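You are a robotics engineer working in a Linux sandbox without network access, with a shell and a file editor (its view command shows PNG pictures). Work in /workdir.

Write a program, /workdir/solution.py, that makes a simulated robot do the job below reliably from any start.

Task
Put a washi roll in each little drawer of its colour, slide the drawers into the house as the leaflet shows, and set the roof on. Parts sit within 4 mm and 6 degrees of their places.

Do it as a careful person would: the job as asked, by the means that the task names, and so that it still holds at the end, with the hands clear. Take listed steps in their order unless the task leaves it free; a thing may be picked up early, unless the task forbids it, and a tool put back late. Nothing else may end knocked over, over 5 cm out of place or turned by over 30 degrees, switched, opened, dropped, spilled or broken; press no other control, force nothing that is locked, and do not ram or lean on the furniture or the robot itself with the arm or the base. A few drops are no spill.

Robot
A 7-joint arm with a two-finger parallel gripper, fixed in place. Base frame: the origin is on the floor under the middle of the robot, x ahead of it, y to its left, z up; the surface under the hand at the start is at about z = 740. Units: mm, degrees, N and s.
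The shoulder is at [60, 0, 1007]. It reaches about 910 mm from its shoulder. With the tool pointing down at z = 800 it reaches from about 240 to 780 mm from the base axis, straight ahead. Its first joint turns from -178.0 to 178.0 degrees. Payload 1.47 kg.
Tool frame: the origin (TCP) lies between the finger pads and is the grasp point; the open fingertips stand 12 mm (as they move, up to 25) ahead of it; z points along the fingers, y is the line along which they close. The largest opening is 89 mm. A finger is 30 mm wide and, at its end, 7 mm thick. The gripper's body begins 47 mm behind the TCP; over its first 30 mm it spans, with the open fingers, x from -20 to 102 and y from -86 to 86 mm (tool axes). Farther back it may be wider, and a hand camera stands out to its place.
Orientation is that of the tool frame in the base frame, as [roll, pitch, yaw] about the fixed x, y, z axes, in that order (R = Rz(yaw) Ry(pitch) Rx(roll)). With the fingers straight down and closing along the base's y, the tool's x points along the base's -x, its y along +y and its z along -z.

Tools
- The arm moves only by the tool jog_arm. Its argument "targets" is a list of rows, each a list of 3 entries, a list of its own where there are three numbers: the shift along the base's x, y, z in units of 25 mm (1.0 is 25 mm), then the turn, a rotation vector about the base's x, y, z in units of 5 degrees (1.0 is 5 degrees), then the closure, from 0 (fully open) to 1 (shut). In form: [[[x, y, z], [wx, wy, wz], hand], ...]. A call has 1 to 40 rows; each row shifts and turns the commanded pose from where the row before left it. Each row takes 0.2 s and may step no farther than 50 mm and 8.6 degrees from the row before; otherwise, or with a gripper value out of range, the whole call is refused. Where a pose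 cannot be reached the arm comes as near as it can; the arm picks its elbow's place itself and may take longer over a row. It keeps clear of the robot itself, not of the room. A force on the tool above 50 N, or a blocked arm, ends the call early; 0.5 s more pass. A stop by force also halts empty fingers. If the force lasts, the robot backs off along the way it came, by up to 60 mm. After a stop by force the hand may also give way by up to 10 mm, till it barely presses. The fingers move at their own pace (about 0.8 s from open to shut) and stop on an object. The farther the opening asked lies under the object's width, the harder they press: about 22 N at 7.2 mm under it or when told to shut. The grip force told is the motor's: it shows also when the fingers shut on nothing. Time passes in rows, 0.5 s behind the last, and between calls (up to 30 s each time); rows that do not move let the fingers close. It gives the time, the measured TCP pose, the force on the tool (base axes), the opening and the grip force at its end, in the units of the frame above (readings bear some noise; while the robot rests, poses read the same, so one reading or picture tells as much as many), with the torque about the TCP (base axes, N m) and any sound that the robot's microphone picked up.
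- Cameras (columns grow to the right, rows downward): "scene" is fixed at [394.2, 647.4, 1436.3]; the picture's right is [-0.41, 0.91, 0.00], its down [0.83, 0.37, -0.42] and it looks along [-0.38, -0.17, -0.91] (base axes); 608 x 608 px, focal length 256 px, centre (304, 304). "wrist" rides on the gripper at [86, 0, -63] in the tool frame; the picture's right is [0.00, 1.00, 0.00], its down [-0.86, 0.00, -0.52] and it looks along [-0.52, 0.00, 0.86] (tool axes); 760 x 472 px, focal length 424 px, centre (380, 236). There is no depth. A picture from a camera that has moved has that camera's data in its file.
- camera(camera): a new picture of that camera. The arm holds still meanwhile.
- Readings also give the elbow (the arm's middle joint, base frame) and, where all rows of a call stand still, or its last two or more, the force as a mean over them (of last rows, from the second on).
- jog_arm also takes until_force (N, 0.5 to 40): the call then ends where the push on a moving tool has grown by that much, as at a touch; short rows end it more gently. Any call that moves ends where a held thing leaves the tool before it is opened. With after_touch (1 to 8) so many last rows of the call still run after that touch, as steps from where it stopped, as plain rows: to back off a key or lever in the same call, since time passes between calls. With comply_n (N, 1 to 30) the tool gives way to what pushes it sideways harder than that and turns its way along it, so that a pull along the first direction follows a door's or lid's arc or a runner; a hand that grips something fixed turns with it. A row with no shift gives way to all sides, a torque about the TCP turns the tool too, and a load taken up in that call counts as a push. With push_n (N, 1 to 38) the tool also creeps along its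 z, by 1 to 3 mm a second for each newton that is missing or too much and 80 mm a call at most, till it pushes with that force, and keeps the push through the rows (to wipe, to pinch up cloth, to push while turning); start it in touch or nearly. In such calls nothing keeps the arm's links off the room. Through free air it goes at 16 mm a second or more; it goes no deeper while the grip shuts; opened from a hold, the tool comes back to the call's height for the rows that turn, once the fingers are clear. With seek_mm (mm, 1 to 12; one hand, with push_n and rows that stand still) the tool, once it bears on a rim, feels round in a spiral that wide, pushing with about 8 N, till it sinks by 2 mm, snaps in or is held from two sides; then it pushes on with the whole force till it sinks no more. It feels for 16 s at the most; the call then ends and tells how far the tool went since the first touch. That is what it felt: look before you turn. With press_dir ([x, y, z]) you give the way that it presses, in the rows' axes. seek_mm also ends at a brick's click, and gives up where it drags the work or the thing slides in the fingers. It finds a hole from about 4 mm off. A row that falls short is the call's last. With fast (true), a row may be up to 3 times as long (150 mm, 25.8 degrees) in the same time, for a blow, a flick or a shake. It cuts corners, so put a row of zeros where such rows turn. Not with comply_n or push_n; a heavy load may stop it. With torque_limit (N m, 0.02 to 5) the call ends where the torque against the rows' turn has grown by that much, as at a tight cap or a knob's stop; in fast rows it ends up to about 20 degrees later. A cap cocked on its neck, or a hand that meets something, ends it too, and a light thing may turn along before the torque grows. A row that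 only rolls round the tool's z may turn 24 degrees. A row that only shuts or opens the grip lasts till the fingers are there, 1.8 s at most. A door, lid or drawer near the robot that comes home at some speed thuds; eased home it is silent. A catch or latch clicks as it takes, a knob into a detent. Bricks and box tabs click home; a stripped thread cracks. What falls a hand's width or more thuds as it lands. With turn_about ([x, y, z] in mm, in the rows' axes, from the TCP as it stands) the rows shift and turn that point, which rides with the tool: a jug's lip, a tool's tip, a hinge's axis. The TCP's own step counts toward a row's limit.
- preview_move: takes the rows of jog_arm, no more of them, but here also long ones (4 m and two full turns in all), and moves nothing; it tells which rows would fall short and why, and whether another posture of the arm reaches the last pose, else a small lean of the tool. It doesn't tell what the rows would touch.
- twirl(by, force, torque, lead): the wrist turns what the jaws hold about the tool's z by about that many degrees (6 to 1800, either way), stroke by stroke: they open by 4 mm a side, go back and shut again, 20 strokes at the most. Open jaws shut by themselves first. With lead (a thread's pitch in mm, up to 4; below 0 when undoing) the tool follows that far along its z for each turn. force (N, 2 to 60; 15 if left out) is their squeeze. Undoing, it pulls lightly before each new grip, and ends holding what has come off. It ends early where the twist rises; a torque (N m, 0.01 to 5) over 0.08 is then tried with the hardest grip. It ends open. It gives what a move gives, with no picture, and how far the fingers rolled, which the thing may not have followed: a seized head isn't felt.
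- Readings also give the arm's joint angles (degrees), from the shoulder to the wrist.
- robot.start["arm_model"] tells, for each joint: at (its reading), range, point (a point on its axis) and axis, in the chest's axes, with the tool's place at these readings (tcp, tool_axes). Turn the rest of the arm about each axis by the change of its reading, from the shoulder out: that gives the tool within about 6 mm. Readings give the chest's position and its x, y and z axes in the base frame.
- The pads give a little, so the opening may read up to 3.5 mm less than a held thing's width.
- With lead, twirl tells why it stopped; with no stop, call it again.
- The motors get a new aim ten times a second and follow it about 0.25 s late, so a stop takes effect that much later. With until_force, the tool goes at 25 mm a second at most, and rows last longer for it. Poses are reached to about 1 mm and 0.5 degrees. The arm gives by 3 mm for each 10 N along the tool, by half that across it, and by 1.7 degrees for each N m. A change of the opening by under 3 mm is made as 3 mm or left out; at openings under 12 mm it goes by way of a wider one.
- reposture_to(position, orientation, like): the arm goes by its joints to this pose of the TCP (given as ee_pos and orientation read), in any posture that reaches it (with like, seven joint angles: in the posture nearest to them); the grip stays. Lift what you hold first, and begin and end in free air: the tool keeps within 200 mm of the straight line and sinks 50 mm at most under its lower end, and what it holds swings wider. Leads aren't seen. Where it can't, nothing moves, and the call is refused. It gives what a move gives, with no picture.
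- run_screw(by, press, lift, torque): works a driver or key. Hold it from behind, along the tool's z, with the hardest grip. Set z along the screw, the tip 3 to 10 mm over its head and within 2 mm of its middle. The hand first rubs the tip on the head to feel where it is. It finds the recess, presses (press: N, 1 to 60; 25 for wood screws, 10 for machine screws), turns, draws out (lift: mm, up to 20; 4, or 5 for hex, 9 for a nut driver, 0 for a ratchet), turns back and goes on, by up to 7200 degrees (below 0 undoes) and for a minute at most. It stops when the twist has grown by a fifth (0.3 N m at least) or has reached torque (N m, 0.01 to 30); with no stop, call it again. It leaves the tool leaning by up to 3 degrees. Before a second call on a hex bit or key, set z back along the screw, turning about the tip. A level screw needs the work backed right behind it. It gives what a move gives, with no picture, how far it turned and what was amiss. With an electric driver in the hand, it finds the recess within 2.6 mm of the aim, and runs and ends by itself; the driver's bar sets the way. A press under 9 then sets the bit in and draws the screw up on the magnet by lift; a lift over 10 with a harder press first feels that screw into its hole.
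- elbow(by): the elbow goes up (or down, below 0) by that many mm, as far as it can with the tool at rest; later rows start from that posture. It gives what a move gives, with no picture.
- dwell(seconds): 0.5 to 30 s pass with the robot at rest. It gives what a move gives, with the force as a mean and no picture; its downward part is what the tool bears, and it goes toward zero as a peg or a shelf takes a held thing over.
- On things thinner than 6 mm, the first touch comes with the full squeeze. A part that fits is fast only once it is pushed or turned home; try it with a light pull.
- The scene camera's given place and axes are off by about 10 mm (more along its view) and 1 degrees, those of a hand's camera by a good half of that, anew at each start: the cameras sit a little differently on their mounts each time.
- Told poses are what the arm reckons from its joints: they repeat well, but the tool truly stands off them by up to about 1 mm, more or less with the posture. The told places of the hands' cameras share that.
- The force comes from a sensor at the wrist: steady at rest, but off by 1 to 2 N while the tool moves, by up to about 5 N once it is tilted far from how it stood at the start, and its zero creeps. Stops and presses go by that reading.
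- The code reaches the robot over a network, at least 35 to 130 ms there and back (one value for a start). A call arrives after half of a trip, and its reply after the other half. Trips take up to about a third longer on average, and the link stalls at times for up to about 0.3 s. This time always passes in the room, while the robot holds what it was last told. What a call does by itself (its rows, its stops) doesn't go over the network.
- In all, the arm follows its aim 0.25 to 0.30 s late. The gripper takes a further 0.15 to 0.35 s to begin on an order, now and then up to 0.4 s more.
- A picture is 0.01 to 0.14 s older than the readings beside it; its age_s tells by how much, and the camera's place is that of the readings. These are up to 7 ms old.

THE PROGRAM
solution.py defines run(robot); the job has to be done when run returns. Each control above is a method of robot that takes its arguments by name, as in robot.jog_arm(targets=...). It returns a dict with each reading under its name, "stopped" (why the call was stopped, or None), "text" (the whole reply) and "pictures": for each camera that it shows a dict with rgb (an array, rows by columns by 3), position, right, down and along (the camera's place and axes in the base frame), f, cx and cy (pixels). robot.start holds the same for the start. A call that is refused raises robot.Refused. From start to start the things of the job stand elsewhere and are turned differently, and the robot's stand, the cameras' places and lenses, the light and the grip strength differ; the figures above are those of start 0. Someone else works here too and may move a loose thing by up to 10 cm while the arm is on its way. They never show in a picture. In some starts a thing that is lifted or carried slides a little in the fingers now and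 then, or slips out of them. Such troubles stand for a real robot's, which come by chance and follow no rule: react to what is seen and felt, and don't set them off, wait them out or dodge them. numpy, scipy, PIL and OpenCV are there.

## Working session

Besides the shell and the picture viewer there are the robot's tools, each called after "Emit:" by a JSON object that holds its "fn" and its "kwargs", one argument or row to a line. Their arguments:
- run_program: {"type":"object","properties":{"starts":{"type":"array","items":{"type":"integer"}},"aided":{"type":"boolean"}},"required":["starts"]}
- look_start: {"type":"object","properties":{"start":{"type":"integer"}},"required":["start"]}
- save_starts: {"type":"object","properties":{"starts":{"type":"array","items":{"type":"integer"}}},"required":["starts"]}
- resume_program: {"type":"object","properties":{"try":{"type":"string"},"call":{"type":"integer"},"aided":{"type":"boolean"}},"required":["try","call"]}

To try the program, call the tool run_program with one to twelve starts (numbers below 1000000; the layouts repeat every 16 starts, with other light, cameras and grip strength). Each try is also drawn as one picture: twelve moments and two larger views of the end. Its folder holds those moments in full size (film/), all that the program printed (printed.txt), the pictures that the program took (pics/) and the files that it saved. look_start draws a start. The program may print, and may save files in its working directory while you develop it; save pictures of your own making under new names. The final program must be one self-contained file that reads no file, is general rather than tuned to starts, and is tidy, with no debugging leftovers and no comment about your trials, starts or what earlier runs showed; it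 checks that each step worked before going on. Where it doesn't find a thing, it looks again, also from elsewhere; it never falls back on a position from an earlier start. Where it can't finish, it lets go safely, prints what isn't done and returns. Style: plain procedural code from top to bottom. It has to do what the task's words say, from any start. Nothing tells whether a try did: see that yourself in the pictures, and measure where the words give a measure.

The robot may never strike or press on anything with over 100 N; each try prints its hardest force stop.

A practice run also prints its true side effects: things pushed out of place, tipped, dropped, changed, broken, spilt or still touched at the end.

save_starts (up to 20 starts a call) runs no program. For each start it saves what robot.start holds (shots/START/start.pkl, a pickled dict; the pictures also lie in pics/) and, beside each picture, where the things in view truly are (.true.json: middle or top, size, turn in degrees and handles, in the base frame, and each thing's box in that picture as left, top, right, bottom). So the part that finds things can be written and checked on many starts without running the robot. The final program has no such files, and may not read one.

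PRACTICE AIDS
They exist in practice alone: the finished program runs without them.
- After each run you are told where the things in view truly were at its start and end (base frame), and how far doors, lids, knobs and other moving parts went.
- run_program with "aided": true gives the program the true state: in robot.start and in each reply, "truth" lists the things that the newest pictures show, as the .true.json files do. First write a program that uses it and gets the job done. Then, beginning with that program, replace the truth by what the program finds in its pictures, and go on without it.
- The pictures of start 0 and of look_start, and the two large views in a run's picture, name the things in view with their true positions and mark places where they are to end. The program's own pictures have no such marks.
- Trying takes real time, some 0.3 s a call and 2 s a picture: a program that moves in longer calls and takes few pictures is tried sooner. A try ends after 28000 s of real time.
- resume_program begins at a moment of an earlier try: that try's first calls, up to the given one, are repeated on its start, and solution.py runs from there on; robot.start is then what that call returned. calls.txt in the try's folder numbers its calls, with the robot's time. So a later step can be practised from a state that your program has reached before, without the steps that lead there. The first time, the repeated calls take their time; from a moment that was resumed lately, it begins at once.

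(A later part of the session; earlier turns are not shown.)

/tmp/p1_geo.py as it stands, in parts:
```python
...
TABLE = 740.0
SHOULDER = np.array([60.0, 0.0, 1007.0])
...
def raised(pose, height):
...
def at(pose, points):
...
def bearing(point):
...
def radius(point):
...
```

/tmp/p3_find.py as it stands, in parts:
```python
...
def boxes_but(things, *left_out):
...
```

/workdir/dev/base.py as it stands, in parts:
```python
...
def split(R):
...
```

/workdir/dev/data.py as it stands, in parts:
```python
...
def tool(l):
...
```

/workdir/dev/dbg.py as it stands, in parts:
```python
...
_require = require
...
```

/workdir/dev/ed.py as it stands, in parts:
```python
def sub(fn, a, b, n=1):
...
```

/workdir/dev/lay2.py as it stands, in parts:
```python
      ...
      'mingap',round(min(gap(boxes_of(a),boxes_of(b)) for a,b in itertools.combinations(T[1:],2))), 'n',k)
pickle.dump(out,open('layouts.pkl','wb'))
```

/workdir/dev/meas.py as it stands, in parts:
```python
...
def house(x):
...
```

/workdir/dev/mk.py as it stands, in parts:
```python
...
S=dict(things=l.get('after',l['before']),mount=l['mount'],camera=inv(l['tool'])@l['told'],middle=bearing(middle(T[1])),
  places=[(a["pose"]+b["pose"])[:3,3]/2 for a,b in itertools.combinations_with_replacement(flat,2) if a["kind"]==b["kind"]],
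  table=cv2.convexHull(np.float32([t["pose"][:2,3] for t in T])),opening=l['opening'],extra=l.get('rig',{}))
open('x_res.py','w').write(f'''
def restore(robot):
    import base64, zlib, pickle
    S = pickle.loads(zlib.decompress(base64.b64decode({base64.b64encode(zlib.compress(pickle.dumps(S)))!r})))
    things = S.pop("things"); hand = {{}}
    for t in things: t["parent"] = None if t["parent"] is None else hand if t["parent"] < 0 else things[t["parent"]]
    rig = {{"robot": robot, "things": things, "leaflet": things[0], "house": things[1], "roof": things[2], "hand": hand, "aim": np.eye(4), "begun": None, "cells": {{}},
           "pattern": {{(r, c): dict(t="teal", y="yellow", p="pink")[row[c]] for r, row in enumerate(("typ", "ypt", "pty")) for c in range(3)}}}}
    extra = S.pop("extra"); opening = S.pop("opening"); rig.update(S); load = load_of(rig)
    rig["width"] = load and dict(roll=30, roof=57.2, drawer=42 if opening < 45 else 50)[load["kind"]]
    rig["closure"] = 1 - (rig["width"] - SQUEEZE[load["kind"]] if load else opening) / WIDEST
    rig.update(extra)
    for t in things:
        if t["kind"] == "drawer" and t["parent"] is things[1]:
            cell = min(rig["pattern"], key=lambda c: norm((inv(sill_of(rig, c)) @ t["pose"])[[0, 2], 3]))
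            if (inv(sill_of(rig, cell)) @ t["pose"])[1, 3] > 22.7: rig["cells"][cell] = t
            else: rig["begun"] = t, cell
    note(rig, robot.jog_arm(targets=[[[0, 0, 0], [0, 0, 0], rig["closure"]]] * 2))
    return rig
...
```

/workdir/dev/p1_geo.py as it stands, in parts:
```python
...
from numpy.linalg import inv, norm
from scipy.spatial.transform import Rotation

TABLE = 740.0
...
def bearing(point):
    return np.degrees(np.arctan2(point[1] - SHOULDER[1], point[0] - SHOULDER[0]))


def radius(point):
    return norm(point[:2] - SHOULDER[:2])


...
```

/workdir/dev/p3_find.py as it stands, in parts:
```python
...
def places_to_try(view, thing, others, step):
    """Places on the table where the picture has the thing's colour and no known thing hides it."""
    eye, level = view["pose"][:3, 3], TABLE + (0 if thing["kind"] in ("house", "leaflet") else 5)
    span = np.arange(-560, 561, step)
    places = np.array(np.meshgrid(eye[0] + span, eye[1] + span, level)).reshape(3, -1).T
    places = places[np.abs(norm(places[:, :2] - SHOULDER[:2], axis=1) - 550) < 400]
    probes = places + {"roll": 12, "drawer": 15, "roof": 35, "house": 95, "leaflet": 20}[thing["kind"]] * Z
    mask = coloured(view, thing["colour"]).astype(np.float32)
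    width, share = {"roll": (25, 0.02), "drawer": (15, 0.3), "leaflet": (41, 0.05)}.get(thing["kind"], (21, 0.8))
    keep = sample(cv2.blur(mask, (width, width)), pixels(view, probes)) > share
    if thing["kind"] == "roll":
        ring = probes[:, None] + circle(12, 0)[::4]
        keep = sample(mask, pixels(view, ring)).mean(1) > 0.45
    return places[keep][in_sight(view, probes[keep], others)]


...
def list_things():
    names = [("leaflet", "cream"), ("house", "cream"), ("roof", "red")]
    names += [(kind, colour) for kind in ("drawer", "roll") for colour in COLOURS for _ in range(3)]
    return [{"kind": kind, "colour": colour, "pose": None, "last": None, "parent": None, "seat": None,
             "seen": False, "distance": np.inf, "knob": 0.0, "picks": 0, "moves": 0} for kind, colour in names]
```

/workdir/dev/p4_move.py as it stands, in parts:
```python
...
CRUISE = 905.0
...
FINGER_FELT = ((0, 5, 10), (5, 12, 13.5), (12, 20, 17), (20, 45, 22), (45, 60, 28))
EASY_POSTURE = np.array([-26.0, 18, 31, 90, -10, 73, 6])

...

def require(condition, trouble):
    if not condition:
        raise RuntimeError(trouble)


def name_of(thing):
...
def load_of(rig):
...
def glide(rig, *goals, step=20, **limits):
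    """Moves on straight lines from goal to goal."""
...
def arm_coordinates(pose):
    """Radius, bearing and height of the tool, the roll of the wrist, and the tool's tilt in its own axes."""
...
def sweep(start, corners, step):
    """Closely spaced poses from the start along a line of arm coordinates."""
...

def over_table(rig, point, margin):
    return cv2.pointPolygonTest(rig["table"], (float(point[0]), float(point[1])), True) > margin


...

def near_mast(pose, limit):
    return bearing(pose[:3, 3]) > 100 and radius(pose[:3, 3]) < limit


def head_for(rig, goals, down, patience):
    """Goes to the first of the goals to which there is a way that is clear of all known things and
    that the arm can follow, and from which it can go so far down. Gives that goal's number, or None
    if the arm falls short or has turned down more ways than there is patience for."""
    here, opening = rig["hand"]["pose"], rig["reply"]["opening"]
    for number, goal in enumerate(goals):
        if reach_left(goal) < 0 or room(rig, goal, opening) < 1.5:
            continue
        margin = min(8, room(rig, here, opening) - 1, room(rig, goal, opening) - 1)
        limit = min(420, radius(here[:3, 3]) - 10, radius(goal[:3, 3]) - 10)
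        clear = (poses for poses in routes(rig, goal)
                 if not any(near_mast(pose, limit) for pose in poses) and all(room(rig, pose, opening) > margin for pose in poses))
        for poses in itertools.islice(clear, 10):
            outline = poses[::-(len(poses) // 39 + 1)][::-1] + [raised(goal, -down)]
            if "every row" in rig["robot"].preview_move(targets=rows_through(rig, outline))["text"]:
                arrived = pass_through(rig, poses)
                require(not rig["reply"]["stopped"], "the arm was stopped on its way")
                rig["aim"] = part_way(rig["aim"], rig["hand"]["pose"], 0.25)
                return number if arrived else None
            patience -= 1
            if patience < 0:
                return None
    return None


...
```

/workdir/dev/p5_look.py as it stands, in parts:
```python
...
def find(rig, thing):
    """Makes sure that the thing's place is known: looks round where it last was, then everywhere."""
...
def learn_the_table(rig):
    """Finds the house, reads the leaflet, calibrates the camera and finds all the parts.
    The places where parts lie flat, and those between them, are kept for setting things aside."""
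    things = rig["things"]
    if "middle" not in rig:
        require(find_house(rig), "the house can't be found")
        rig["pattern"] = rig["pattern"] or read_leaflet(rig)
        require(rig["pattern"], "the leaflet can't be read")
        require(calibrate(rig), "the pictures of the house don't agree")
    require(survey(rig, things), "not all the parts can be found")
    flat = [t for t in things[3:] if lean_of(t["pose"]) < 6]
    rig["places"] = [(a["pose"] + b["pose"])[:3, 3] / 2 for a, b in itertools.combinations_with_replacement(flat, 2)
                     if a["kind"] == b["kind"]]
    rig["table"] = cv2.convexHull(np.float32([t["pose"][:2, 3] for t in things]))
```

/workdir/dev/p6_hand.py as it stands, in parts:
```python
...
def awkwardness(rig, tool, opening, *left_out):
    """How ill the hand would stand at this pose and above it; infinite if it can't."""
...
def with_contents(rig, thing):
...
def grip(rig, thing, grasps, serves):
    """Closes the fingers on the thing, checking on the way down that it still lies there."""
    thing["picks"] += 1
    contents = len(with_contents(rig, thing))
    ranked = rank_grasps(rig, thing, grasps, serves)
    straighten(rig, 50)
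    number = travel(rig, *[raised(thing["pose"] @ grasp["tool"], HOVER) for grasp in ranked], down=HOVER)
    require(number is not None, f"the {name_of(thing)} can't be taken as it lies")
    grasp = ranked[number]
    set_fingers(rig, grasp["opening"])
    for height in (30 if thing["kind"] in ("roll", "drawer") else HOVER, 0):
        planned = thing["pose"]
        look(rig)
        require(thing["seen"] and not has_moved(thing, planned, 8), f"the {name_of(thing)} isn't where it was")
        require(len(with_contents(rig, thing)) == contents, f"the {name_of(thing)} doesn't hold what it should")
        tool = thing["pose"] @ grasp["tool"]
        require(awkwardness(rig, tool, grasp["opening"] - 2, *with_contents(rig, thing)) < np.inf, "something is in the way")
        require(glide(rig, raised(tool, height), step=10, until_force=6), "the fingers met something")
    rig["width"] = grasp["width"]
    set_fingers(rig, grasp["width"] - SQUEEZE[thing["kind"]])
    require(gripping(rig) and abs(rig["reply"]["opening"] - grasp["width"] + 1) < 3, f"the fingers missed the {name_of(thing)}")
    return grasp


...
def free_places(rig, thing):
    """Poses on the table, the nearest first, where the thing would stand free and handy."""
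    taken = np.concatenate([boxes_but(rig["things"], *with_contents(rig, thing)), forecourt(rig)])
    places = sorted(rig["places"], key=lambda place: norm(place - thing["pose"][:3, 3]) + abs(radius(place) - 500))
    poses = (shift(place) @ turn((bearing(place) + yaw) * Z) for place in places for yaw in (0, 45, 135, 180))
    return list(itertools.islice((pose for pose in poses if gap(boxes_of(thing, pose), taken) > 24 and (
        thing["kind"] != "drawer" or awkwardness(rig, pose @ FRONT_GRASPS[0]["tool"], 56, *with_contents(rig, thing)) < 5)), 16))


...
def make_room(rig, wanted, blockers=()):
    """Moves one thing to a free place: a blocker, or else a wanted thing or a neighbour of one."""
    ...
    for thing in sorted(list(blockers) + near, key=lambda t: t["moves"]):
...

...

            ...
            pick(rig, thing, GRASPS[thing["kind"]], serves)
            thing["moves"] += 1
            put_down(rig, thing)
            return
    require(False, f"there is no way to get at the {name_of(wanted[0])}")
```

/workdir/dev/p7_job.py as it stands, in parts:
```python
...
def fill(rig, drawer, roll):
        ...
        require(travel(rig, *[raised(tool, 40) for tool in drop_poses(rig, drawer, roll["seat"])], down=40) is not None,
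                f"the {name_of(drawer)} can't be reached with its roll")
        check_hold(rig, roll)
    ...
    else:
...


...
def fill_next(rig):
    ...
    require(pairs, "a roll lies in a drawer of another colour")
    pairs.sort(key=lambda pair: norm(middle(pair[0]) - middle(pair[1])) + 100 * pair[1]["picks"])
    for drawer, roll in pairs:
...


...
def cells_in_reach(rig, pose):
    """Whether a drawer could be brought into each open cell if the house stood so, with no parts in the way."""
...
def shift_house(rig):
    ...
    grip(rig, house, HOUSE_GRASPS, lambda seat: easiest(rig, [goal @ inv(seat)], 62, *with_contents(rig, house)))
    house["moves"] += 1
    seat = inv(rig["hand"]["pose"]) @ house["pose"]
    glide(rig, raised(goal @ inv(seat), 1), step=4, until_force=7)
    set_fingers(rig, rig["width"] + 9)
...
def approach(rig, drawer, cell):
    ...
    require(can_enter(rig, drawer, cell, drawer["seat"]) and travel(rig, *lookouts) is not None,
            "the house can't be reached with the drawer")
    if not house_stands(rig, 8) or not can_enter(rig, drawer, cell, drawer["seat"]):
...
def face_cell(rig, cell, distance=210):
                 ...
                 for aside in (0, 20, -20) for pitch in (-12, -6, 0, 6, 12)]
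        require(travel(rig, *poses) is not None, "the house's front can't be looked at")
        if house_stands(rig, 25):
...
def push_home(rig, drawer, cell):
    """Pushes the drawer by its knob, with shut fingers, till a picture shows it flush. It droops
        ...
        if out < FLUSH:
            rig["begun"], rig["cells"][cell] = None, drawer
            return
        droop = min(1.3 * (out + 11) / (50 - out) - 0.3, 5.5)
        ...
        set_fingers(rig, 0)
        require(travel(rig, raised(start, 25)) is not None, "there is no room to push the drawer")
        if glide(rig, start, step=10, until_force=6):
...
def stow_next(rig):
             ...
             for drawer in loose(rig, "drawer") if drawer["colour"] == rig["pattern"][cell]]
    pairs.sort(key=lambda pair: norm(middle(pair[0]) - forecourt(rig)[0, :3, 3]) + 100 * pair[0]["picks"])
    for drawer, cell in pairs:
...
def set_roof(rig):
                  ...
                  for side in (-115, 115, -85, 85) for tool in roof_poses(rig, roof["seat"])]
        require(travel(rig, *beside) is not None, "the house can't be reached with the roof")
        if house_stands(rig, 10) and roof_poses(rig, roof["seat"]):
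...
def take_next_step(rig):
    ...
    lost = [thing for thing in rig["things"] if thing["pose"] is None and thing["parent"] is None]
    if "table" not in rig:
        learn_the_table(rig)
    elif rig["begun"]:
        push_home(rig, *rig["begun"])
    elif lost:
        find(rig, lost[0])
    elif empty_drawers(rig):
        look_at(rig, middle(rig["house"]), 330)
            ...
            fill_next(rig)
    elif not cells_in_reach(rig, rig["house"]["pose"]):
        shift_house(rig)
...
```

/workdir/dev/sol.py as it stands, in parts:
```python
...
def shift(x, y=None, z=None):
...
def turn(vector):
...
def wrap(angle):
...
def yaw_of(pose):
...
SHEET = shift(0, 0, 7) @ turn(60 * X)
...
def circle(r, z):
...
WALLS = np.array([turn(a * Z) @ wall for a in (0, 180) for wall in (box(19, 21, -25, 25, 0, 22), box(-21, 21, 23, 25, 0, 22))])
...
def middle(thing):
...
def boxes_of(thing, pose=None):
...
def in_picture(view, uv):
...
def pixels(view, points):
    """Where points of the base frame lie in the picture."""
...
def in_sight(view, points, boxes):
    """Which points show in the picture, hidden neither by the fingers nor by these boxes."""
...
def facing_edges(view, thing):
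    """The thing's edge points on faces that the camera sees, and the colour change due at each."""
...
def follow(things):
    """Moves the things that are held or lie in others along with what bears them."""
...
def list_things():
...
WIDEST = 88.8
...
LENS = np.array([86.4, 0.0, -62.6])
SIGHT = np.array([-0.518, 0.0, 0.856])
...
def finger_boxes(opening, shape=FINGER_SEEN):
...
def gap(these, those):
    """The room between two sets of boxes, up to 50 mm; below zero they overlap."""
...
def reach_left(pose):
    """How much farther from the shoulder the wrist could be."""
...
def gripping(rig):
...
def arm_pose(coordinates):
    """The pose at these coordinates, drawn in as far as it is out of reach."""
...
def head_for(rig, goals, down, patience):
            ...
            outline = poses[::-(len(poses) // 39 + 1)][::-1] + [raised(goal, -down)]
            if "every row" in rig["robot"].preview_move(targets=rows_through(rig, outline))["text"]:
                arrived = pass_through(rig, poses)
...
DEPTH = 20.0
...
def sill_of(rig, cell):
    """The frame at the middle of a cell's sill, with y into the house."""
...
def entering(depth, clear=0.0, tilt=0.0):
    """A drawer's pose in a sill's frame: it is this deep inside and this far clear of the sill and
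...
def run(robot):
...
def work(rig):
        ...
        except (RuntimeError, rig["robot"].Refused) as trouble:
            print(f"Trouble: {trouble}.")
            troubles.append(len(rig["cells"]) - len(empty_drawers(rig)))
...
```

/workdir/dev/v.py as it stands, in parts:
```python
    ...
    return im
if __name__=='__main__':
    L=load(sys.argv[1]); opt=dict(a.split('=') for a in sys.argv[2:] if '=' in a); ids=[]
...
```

Emit:
{"fn": "resume_program", "kwargs": {
  "try": "032_start98",
  "call": 184
}}

```text
start 98: the program ran to its end; ended at 291 s after 1 calls; force stops 0; side effects: none; picture: runs/035_start98/film.png
truly, at the start (base frame, mm): drawer house middle [163.0, 504.0, 789.0], turned -112.0 degrees; teal matchbox tray middle [-215.0, 390.0, 757.0], turned -29.0 degrees; teal washi roll middle [360.0, 386.0, 752.0], turned 33.0 degrees; yellow matchbox tray middle [51.0, 496.0, 757.0], turned 117.0 degrees; yellow washi roll middle [422.0, 554.0, 753.0], turned 89.0 degrees; pink matchbox tray middle [-71.0, 600.0, 757.0], turned 0.0 degrees; pink washi roll middle [540.0, 532.0, 753.0], turned -5.0 degrees; yellow matchbox tray middle [-80.0, 361.0, 757.0], turned -95.0 degrees; yellow washi roll middle [628.0, 585.0, 753.0], turned 121.0 degrees; pink matchbox tray middle [-151.0, 600.0, 757.0], turned 0.0 degrees; pink washi roll middle [629.0, 366.0, 753.0], turned 49.0 degrees; teal matchbox tray middle [-225.0, 512.0, 757.0], turned 80.0 degrees; teal washi roll middle [488.0, 425.0, 753.0], turned 8.0 degrees; pink matchbox tray middle [-71.0, 505.0, 757.0], turned 0.0 degrees; pink washi roll middle [386.0, 463.0, 753.0], turned -31.0 degrees; teal matchbox tray middle [1.0, 393.0, 757.0], turned -152.0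 degrees
truly, at the end (base frame, mm): drawer house middle [163.0, 504.0, 789.0], turned -112.0 degrees; teal matchbox tray middle [-215.0, 390.0, 757.0], turned -29.0 degrees; teal washi roll middle [359.0, 386.0, 752.0], turned 32.0 degrees; yellow matchbox tray middle [51.0, 496.0, 757.0], turned 117.0 degrees; yellow washi roll middle [46.0, 493.0, 755.0], turned 125.0 degrees; pink matchbox tray middle [-71.0, 600.0, 757.0], turned 0.0 degrees; pink washi roll middle [6.0, 384.0, 763.0], turned 118.0 degrees; yellow matchbox tray middle [-80.0, 361.0, 757.0], turned -95.0 degrees; yellow washi roll middle [395.0, 381.0, 761.0], turned 84.0 degrees; pink matchbox tray middle [-151.0, 600.0, 757.0], turned 0.0 degrees; pink washi roll middle [-70.0, 666.0, 751.0], turned -126.0 degrees; teal matchbox tray middle [-225.0, 512.0, 757.0], turned 80.0 degrees; teal washi roll middle [488.0, 425.0, 753.0], turned 8.0 degrees; pink matchbox tray middle [-71.0, 505.0, 757.0], turned 0.0 degrees; pink washi roll middle [386.0, 463.0, 753.0], turned -31.0 degrees; teal matchbox tray middle [1.0, 393.0, 757.0], turned -152.0 degrees
clock: 291.4
ee_pos: [-74.3, 644.3, 983.7]
orientation: [179.9, -14.7, 104.8]
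force: [-0.2, 0.8, -0.4]
mean force: [0.31, 1.23, 0.98]
moment: [-0.1, -0.01, 0.0]
opening: 38.5
grasp_force: 0.1
joint angles: [115.6, 26.5, -17.9, 84.6, 10.8, 55.6, -9.3]
elbow: [-0.8, 165.0, 1247.2]
joints allow a turn about the tool's z of: [0.0, -180.0]
chest position: [-0.2, 0.1, 1007.0]
chest axes: [[1.0, 0.0, 0.0], [0.0, 1.0, 0.0], [0.0, 0.0, 1.0]]
stops so far: 1
stopped in row 15: the arm was blocked (arm near the robot's body); the commanded pose is now the measured one
```

Emit:
{"fn": "resume_program", "kwargs": {
  "try": "029_start74",
  "call": 209
}}

```text
start 74: the program ran to its end; ended at 355 s after 1 calls; force stops 0; side effects: chest tape teal2 is still touched; picture: runs/036_start74/film.png
truly, at the start (base frame, mm): drawer house middle [179.0, 518.0, 789.0], turned -152.0 degrees; teal matchbox tray middle [-176.0, 373.0, 757.0], turned -94.0 degrees; teal washi roll middle [469.0, 344.0, 753.0], turned -154.0 degrees; yellow matchbox tray middle [32.0, 464.0, 757.0], turned -9.0 degrees; pink matchbox tray middle [-65.0, 566.0, 757.0], turned 63.0 degrees; pink washi roll middle [477.0, 427.0, 753.0], turned 142.0 degrees; yellow matchbox tray middle [-237.0, 470.0, 756.0], turned -177.0 degrees; pink matchbox tray middle [-143.0, 590.0, 757.0], turned -4.0 degrees; teal matchbox tray middle [30.0, 622.0, 757.0], turned -174.0 degrees; teal washi roll middle [388.0, 643.0, 751.0], turned -104.0 degrees; pink matchbox tray middle [-80.0, 471.0, 757.0], turned -55.0 degrees; pink washi roll middle [369.0, 478.0, 751.0], turned -114.0 degrees; teal matchbox tray middle [6.0, 373.0, 757.0], turned 131.0 degrees; yellow matchbox tray middle [-150.0, 495.0, 757.0], turned -4.0 degrees; yellow washi roll middle [389.0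, 566.0, 753.0], turned 118.0 degrees; card roof middle [473.0, 577.0, 772.0], turned 83.0 degrees
truly, at the end (base frame, mm): drawer house middle [179.0, 518.0, 789.0], turned -152.0 degrees; teal matchbox tray middle [-176.0, 373.0, 757.0], turned -94.0 degrees; yellow matchbox tray middle [32.0, 464.0, 757.0], turned -9.0 degrees; yellow washi roll middle [-150.0, 501.0, 755.0], turned -102.0 degrees; pink matchbox tray middle [-65.0, 566.0, 757.0], turned 63.0 degrees; pink washi roll middle [-70.0, 569.0, 755.0], turned -151.0 degrees; yellow matchbox tray middle [-237.0, 470.0, 756.0], turned -177.0 degrees; pink matchbox tray middle [-143.0, 590.0, 757.0], turned -4.0 degrees; pink matchbox tray middle [-80.0, 471.0, 757.0], turned -55.0 degrees; pink washi roll middle [-76.0, 473.0, 755.0], turned -68.0 degrees; teal matchbox tray middle [6.0, 373.0, 757.0], turned 131.0 degrees; teal washi roll middle [-106.0, 462.0, 789.0], turned -165.0 degrees; yellow matchbox tray middle [-150.0, 495.0, 757.0], turned -4.0 degrees; yellow washi roll middle [33.0, 469.0, 755.0], turned 174.0 degrees; card roof middle [473.0, 577.0, 772.0], turned 83.0 degrees; drawer house parts board middle [-90.0, 492.0, 743.0], turned -4.0 degrees
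clock: 355.3
ee_pos: [-105.8, 456.5, 813.7]
orientation: [-179.5, -12.4, 101.1]
force: [-0.8, 0.0, 0.0]
moment: [-0.04, -0.07, 0.0]
opening: 30.0
grasp_force: 27.1
joint angles: [-59.5, -11.3, 170.0, 136.0, 0.9, 20.5, 8.9]
elbow: [13.0, 97.9, 1284.2]
out of reach, approached as far as the arm can: row 14 (row 14: the arm would meet the robot's body; short by 18.0 mm and 2.0 degrees)
joints allow a turn about the tool's z of: [10.0, -180.0]
chest position: [0.0, 0.2, 1006.9]
chest axes: [[1.0, 0.0, 0.0001], [0.0, 1.0, 0.0], [-0.0001, 0.0, 1.0]]
stops so far: 1
stopped in row 14: the arm was blocked (arm near the robot's body); the commanded pose is now the measured one
```

```bash
cd /workdir/dev; cat > edit1.py <<'E'
from ed import sub
sub('p1_geo.py', "from scipy.spatial.transform import Rotation\n", "from scipy.sparse.csgraph import dijkstra\nfrom scipy.spatial import KDTree\nfrom scipy.spatial.transform import Rotation\n")
sub('p1_geo.py', '''    return np.degrees(np.arctan2(point[1] - SHOULDER[1], point[0] - SHOULDER[0]))''', '''    return np.degrees(np.arctan2(point[..., 1] - SHOULDER[1], point[..., 0] - SHOULDER[0]))''')
sub('p1_geo.py', '''    return norm(point[:2] - SHOULDER[:2])''', '''    return norm(point[..., :2] - SHOULDER[:2], axis=-1)''')
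sub('p3_find.py', "np.abs(norm(places[:, :2] - SHOULDER[:2], axis=1) - 550) < 400", "np.abs(radius(places) - 550) < 400")
sub('p3_find.py', '"picks": 0, "moves": 0}', '"faults": 0, "moves": 0}')
s=open('p4_move.py').read()
a=s.index('def over_table'); b=s.index('def near_mast')
s=s[:a]+'''def over_table(rig, points, margin):
    """Which points lie so far within the part of the table that is known from the things on it."""
    return (points[..., :2] @ rig["table"][:, :2].T + rig["table"][:, 2]).max(-1) < -margin


def near_mast(points, limit):
    return (bearing(points) > 100) & (radius(points) < limit)


def distance_from_above(points, boxes):
    """How far each point is from the nearest of the boxes, as seen from above."""
    distance = np.full(len(points), np.inf)
    for part in boxes:
        level = np.c_[points[:, :2], np.full(len(points), part[2, 3])]
        outside = (np.abs(at(inv(part), level)) - 1).clip(0) * norm(part[:3, :3], axis=0)
        distance = np.minimum(distance, norm(outside, axis=1))
    return distance


def free_lane(rig, start, end, margin):
    """The corners of a way for the load that stays over the table, keeps so far from the tall
    things, and passes over as few of the others as it can."""
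    load, span = load_of(rig), np.arange(-900, 901, 15.0)
    points = np.array(np.meshgrid(span, span, TABLE)).reshape(3, -1).T
    points = np.vstack([end, start, points[over_table(rig, points, -150)]])
    lying = [thing for thing in rig["things"] if thing["parent"] is None]
    tall, low = (distance_from_above(points, boxes_but(things, *left_out)) - HALF_SIZE[load["kind"]]
                 for things, left_out in ((rig["things"][:3], [load]), (lying, [])))
    risk = (1 + 15 * (1 - low / 18).clip(0, 1) + 100 * (1 - tall / margin).clip(0) + 4 * (1 - radius(points) / 420).clip(0)
            + 5 * ~over_table(rig, points, -10) + 30 * ~over_table(rig, points, -35) + 30 * near_mast(points, 435))
    tree = KDTree(points[:, :2])
    steps = tree.sparse_distance_matrix(tree, 36, output_type="coo_matrix")
    steps.data *= risk[steps.row] + risk[steps.col]
    onward, way = dijkstra(steps, indices=0, return_predecessors=True)[1], [1]
    while onward[way[-1]] >= 0:
        way.append(onward[way[-1]])
    return cv2.approxPolyDP(np.float32(points[way, :2]), 6, False)[1:-1, 0]


def routes(rig, goal):
    """Ways to the goal, the best first. A load goes low and slowly, so that it falls softly if it
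    slips. The tool is tilted little while it rolls, so that the wrist doesn't flip over."""
    here, load = rig["hand"]["pose"], load_of(rig)
    step = 22 if load else 34
    start, end = arm_coordinates(here), arm_coordinates(goal)
    start[3] += 360 * round((rig["reply"]["joint angles"][6] - start[3]) / 360)
    rolls = sorted((roll for roll in end[3] + np.array([-360, 0, 360]) if abs(roll) < 192),
                   key=lambda roll: abs(roll - start[3]) + 20 * max(abs(roll) - 172, 0))
    if abs(rolls[0] - start[3]) < 25 and (norm((goal - here)[:3, 3]) < 130 or min(start[2], end[2]) > CRUISE):
        yield sweep(here, [start, np.r_[end[:3], rolls[0], end[4:]]], step)
    plans = [(CRUISE, (), r) for r in (None, 500, 420, 580)]
    if load and all(thing["pose"] is not None for thing in rig["things"][:3]):
        lanes = [free_lane(rig, here[:3, 3], goal[:3, 3], margin) for margin in (45, 85)] + [()]
        plans[:0] = [(TABLE + clear + start[2] - load["pose"][2, 3], way, None) for clear in (42, 58) for way in lanes]
    for (height, way, r), end[3] in itertools.product(plans, rolls):
        legs = []
        for low in (start, end):
            high = np.r_[low[:2], height if load and height < CRUISE else max(low[2], height), low[3:]]
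            upright = np.r_[r or low[0], high[1:4], low[4:] * min(1, 16 / (norm(low[4:]) + 1e-9))]
            clear_of_mast = [np.r_[r, min(low[1], 95), high[2], np.clip(low[3], -150, 60), upright[4:]]] if r else []
            legs.append([low, high, upright] + clear_of_mast)
        gone = np.cumsum(norm(np.diff([here[:2, 3], *way, goal[:2, 3]], axis=0), axis=1))
        between = [np.r_[radius(corner), bearing(corner), (legs[0][-1] + (legs[1][-1] - legs[0][-1]) * length / gone[-1])[2:]]
                   for corner, length in zip(way, gone)]
        yield sweep(here, legs[0] + between + legs[1][::-1], step)


'''+s[s.index('def head_for'):]
s=s.replace("if not any(near_mast(pose, limit) for pose in poses) and all(", "if not near_mast(np.array(poses)[:, :3, 3], limit).any() and all(")
s=s.replace('''def require(condition, trouble):
    if not condition:
        raise RuntimeError(trouble)
''','''def require(condition, trouble, *awkward):
    """Breaks off the step if a check has failed, and notes the things whose places are to blame."""
    if not condition:
        for thing in awkward:
            thing["faults"] += 1
        raise RuntimeError(trouble)
''')
s=s.replace("EASY_POSTURE =", 'HALF_SIZE = {"roll": 15, "drawer": 33, "roof": 70}\nEASY_POSTURE =')
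open('p4_move.py','w').write(s)
sub('p1_geo.py', "import KDTree", "import ConvexHull, KDTree")
sub('p5_look.py', '''cv2.convexHull(np.float32([t["pose"][:2, 3] for t in things]))''', '''ConvexHull([t["pose"][:2, 3] for t in things]).equations''')
sub('p6_hand.py', '''    thing["picks"] += 1\n''', '')
sub('p6_hand.py', '''can't be taken as it lies")''', '''can't be taken as it lies", thing)''')
sub('p6_hand.py', '''        require(awkwardness(rig, tool, grasp["opening"] - 2, *with_contents(rig, thing)) < np.inf, "something is in the way")
        require(glide(rig, raised(tool, height), step=10, until_force=6), "the fingers met something")''',
'''        require(awkwardness(rig, tool, grasp["opening"] - 2, *with_contents(rig, thing)) < np.inf,
                f"something is in the way of the {name_of(thing)}")
        require(glide(rig, raised(tool, height), step=10, until_force=6), f"the fingers can't get down to the {name_of(thing)}", thing)''')
sub('p6_hand.py', '''    places = sorted(rig["places"], key=lambda place: norm(place - thing["pose"][:3, 3]) + abs(radius(place) - 500))''',
'''    places = sorted(rig["places"], key=lambda place: norm(place - thing["pose"][:3, 3]) + abs(radius(place) - 500)
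                    + 20 * max(bearing(place) - 100, 0))''')
sub('p6_hand.py', '''            thing["moves"] += 1
''', '''            thing["moves"] += 1
            thing["faults"] = 0
''')
sub('p7_job.py', '''can't be reached with its roll")''', '''can't be reached with its roll", drawer)''')
sub('p7_job.py', '''100 * pair[1]["picks"])''', '''300 * (pair[0]["faults"] + pair[1]["faults"]))''')
sub('p7_job.py', '''100 * pair[0]["picks"])''', '''300 * pair[0]["faults"])''')
sub('p7_job.py', '''"the house can't be reached with the drawer")''', '''"the house can't be reached with the drawer", house)''')
sub('p7_job.py', '''"the house's front can't be looked at")''', '''"the house's front can't be looked at", house)''')
sub('p7_job.py', '''"there is no room to push the drawer")''', '''"there is no room to push the drawer", house)''')
sub('p7_job.py', '''"the house can't be reached with the roof")''', '''"the house can't be reached with the roof", house)''')
sub('p7_job.py', '''    house["moves"] += 1
''', '''    house["moves"] += 1
    house["faults"] = 0
''')
sub('p7_job.py', '''            rig["begun"], rig["cells"][cell] = None, drawer
''', '''            rig["begun"], rig["cells"][cell], house["faults"] = None, drawer, 0
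''')
sub('p7_job.py', '''    if "table" not in rig:
        learn_the_table(rig)
    elif rig["begun"]:
        push_home(rig, *rig["begun"])
    elif lost:
        find(rig, lost[0])
''', '''    awkward = [thing for thing in rig["things"][2:] if thing["faults"] > 1 and thing["parent"] is None]
    if "table" not in rig:
        learn_the_table(rig)
    elif rig["begun"] and rig["house"]["faults"] < 2:
        push_home(rig, *rig["begun"])
    elif lost:
        find(rig, lost[0])
    elif awkward:
        make_room(rig, awkward[:1])
''')
sub('p7_job.py', '''    elif not cells_in_reach(rig, rig["house"]["pose"]):''', '''    elif rig["house"]["faults"] > (1 if rig["begun"] else 2) or not cells_in_reach(rig, rig["house"]["pose"]):''')
sub('dbg.py', '''def require(condition, trouble):
    if not condition: print(f"[{len(_log)}]", end=" ")
    _require(condition, trouble)''', '''def require(condition, trouble, *a):
    if not condition: print(f"[{len(_log)}]", end=" ")
    _require(condition, trouble, *a)''')
sub('mk.py', '''cv2.convexHull(np.float32([t["pose"][:2,3] for t in T]))''', '''ConvexHull([t["pose"][:2,3] for t in T]).equations''')
sub('mk.py', '''    extra = S.pop("extra")''', '''    for t in things: t.setdefault("faults", 0)\n    extra = S.pop("extra")''')
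E
python edit1.py && ./build.sh; cat ed.py
```

```text
def sub(fn, a, b, n=1):
    s=open(fn).read(); assert s.count(a)>=1, (fn,a); assert n!=1 or s.count(a)==1,(fn,a,s.count(a)); open(fn,'w').write(s.replace(a,b))
```

```bash
cd /workdir/dev; cat > mock.py <<'E'
"""mock.py a b : planning-only simulation on random layouts"""
import os; os.environ['OMP_NUM_THREADS']='1'; os.environ['OPENBLAS_NUM_THREADS']='1'
import sys, time, io, pickle, traceback, contextlib, collections
import sol
from sol import *
np.set_printoptions(linewidth=200,suppress=True,precision=1)
PAT={(r,c):dict(t="teal",y="yellow",p="pink")[row[c]] for r,row in enumerate(("typ","ypt","pty")) for c in range(3)}
def layout(seed):
    if seed<16: return [p for k,c,p in pickle.load(open('layouts.pkl','rb'))[seed]]
    g=np.random.default_rng(seed); U=g.uniform; T=list_things()
    while True:
        yaw=[U(-12,16),U(-12,16),U(-95,-78),U(-70,-20),U(-170,-100)][g.integers(5)]
        rob=np.array([U(-300,130),U(-800,-545),0])
        F=shift(60,0,TABLE)@turn(yaw*Z)@shift(-rob); T[0]['pose']=F
        ok=True
        for k,t in enumerate(T[1:],1):
            for n in range(200):
                (x0,x1,y0,y1),(r0,r1)={'house':((-95,95,-265,-135),(330,640)),'roof':((180,360,-185,-35),(400,795)),'drawer':((-500,-100,-430,-40),(215,770)),'roll':((50,490,-465,-40),(300,818))}[t['kind']]
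                t['pose']=F@shift(U(x0,x1),U(y0,y1),0 if k==1 else 6)@turn(U(0,360)*Z); p=t['pose'][:3,3]
                if n==0 and k in(1,2) and not r0<radius(p)<r1: break
                if r0<radius(p)<r1 and bearing(p)<142 and not (bearing(p)>104 and radius(p)<345) and -140<bearing(p) and gap(boxes_of(t),boxes_but(T[:k]))>14: break
            else: ok=False
            if not ok or not r0<radius(p)<r1: ok=False; break
        if ok and radius(at(F,[-300,-230,0]))>280 and bearing(at(F,[-300,-230,0]))<126 and radius(at(F,[280,-250,0]))<680: break
    moved=[]
    for k in ([1] if U()<0.4 else [])+list(g.integers(2,21,g.integers(0,3))):
        for n in range(30):
            a=U(0,7); p=shift(*(U(50,100)*np.array([np.cos(a),np.sin(a)])),0)@T[k]['pose']@turn(U(-25,25)*Z); q=p[:3,3]
            if gap(boxes_of(T[k],p),boxes_but(T,T[k]))>4 and (280 if k==1 else 215)<radius(q)<{'house':700,'roof':795,'drawer':770,'roll':818}[T[k]['kind']] and not(bearing(q)>104 and radius(q)<345) and at(inv(F),q)[1]>-470: T[k]['pose']=p; break
    return [t['pose'] for t in T]
class Refused(Exception): pass
W={}
def bad(p,roll):
    r,b=radius(p[:3,3]),bearing(p[:3,3]); fl=p[:3,3]-247*p[:3,2]
    return reach_left(p)<-8 or reach_left(p)>470 or radius(fl)<150 or abs(roll)>193 or (b>106 and r<325) or (b>110 and roll<-150 and r<520) or (b>106 and roll>75 and r<500)
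class Robot:
    Refused=Refused
    def __init__(s,b): s.p=arm_pose([490,b,1045,0,0,0]); s.g=0; s.roll=0; s.t=0; s.start=s.reply()
    def reply(s):
        o=WIDEST*(1-s.g); f=W.get('closing',0) 
        return dict(ee_pos=s.p[:3,3].copy(),orientation=Rotation.from_matrix(s.p[:3,:3]).as_euler('xyz',degrees=True),opening=f-1 if f and o<f else o,grasp_force=20 if f and o<f else 0,stopped=None,clock=s.t,text='',
                    elbow=SHOULDER+[0,0,290],**{'joint angles':[0,0,0,0,0,0,s.roll],'mean force':[0,0,0]})
    def rows(s,T):
        p,roll=s.p,s.roll; assert 1<=len(T)<=40
        for d,w,g in T:
            q=turn(5*np.array(w))@shift(-p[:3,3])@p; q[:3,3]=p[:3,3]+25*np.array(d); p=q
            roll+=wrap(arm_coordinates(p)[3]-roll); yield p,roll,g
    def jog_arm(s,targets,**k):
        for d,w,g in targets:
            if norm(d)>2.001 or norm(w)>8.6/5: raise Refused(f'row too long {norm(d)*25} {norm(w)*5}')
        for p,roll,g in list(s.rows(targets)):
            if bad(p,roll): W['short']+=1; break
            s.p,s.roll,s.g=p,roll,g; s.t+=0.2; rig=W.get('rig')
            if rig:
                load=load_of(rig)
                if load and W['travel']:
                    P=p@load['seat']; low=[t for t in rig['things'] if t['parent'] is None]
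                    if norm((P-W['from'])[:2,3])>8 and norm((p-W['to'])[:2,3])>45:
                        W['carry']+=1; W['over']+=distance_from_above(P[None,:3,3],boxes_but(low))[0]<HALF_SIZE[load['kind']]*0.85; W['high']+=P[2,3]>TABLE+95
        s.t+=0.6; return s.reply()
    def preview_move(s,targets): return {'text':'short' if any(bad(p,r) for p,r,g in s.rows(targets)) else 'every row'}
    def reposture_to(s,position,orientation,like):
        s.p=shift(position); s.p[:3,:3]=Rotation.from_euler('xyz',orientation,degrees=True).as_matrix(); s.roll=0; return s.reply()
CAM=shift(LENS); CAM[:3,:3]=Rotation.from_matrix(np.column_stack([Y,[-0.856,0,-0.518],SIGHT])).as_matrix()
def m_view(rig):
    W['rig']=rig; tool=rig['hand']['pose']; W['pics']+=1
    return dict(pose=tool@CAM,told=tool@CAM,f=424,centre=np.array([379.5,235.5]),fingers=tool@finger_boxes(rig['reply']['opening']+3.5*gripping(rig)))
def truth(t):
    return t if t['pose'] is not None else dict(t,pose=t['last'] if t['last'] is not None else W['poses'][[id(x) for x in W['rig']['things']].index(id(t))])
def vis(view,t):
    T=[truth(x) for x in W['rig']['things'] if x is not t and x['parent'] is not t]; q=truth(t); rows=facing_edges(view,q)[0]
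    k=in_sight(view,at(q['pose'],rows[:,0]),np.concatenate([boxes_of(q),boxes_but(T)])); return k.sum()/max(len(k),1),k.sum()
def m_update(view,things):
    for t in things[1:]:
        t['seen']=False
        if t['parent'] is None:
            d=norm(middle(truth(t))-view['pose'][:3,3])
            if d<650 and in_picture(view,pixels(view,middle(truth(t)))*0.7+0.3*view['centre']) and vis(view,t)[0]>(0.5 if t['pose'] is None else 0.3): t.update(pose=truth(t)['pose'],seen=True)
        elif t['kind']=='roll' and t['parent'].get('seen'):
            d=t['parent']; t['seen']=in_sight(view,at(d['pose'],circle(11,17)),np.concatenate([d['pose']@WALLS,boxes_but(things,d,t)])).all()
    follow(things)
def m_search(view,t,o,spread=None):
    s=vis(view,t)[0]; return dict(truth(t),support=0.9,shown=s) if s>(0.35 if t['kind']=='leaflet' else 0.5) else None
def m_pattern(view,l):
    P=at(l['pose']@SHEET,[[x,y,0] for x in range(-75,6,8) for y in range(28,74,8)]); return PAT if in_sight(view,P,boxes_but([truth(t) for t in W['rig']['things'][1:]])).all() else None
def m_hold(rig,t):
    v=m_view(rig); m_update(v,rig['things']); return v
def m_measure(rig,view):
    if rig['house']['pose'] is None: return False
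    n=vis(view,rig['house'])[1]; W['least']=min(W['least'],n); return n>22
def m_enter(rig,d,cell):
    return glide(rig,*[sill_of(rig,cell)@entering(*s)@inv(d['seat']) for s in ((2,0,8),(DEPTH,))])
def m_out(rig,cell):
    d=rig['begun'][0] if rig['begun'] and rig['begun'][1]==cell else rig['cells'][cell]; S=sill_of(rig,cell); out=25-(inv(S)@d['pose'])[1,3]
    k=in_sight(rig['view'],at(S,[[x,-out-0.3,1] for x in (-18,-15,-12,-9,9,12,15,18)]),boxes_but(rig['things'],*with_contents(rig,rig['house'])))
    return out if k.mean()>0.6 else None
def m_lower(rig,place): return glide(rig,raised(place,25)@inv(rig['roof']['seat']),place@inv(rig['roof']['seat']))
_fingers,_grip,_travel,_room,_shift=sol.set_fingers,sol.grip,sol.travel,sol.make_room,sol.shift_house
def m_fingers(rig,o):
    if sys._getframe(1).f_code.co_name=='grip' and o<sys._getframe(1).f_locals['grasp']['width']: W['closing']=rig['width']
    elif o>W['closing']: W['closing']=0
    _fingers(rig,o)
def m_travel(rig,*g,**k):
    l=load_of(rig); W['travel']=bool(l and g)
    if l and g: W['from']=l['pose']; W['to']=g[0]
    try: return _travel(rig,*g,**k)
    finally: W['travel']=False
def m_room(rig,w,*a): W['rooms']+=1; W['log'].append('room '+name_of(w[0])); _room(rig,w,*a)
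def m_shift(rig):
    h=rig['house']['pose']; _shift(rig); W['log'].append(f"shift {norm((rig['house']['pose']-h)[:3,3]):.0f}")
for k,v in dict(take_view=m_view,update_things=m_update,search=m_search,read_pattern=m_pattern,check_hold=m_hold,measure_house=m_measure,enter=m_enter,stands_out=m_out,lower_roof=m_lower,set_fingers=m_fingers,travel=m_travel,make_room=m_room,shift_house=m_shift,
    fit_mount=lambda views,h,m:(m,W['poses'][1],[0.9])).items(): setattr(sol,k,v)
def one(seed):
    W.clear(); W.update(poses=layout(seed),closing=0,short=0,carry=0,over=0,high=0,pics=0,rooms=0,least=999,travel=False,log=[]); h=W['poses'][1]
    R=Robot(np.clip(bearing(h[:3,3])+np.random.default_rng(seed).uniform(-10,25),-100,100)); t0=time.time(); out=io.StringIO()
    with contextlib.redirect_stdout(out):
        try: sol.run(R)
        except Exception: print('CRASH',traceback.format_exc()[-700:])
    lines=out.getvalue().strip().split('\n'); c=collections.Counter(x.replace('Trouble: ','') for x in lines[:-1])
    print(seed,'ok' if lines[-1].startswith('Done') else 'FAIL '+lines[-1],f"h {radius(h[:3,3]):.0f},{bearing(h[:3,3]):.0f},{wrap(yaw_of(h)+90-bearing(h[:3,3])):.0f} t {R.t:.0f} cpu {time.time()-t0:.0f} over {W['over']}/{W['high']}/{W['carry']} least {W['least']}",W['log'] or '',dict(c) or '',flush=True)
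if __name__=='__main__':
    for s in (range(int(sys.argv[1]),int(sys.argv[2]),int(sys.argv[3])) if len(sys.argv)==4 else map(int,sys.argv[1].split(','))): one(s)
E
timeout 500 python mock.py 0 4 1
```

```text
0 ok h 611,79,-18 t 798 cpu 13 over 3/0/499 least 244 ['room pink roll'] 
1 ok h 565,81,-36 t 793 cpu 13 over 2/0/470 least 178 ['room yellow drawer'] 
2 ok h 514,78,-100 t 792 cpu 12 over 11/0/524 least 244 ['room yellow drawer'] 
3 ok h 576,85,-74 t 801 cpu 13 over 2/0/493 least 178 ['room teal drawer', 'room teal drawer'] 
```

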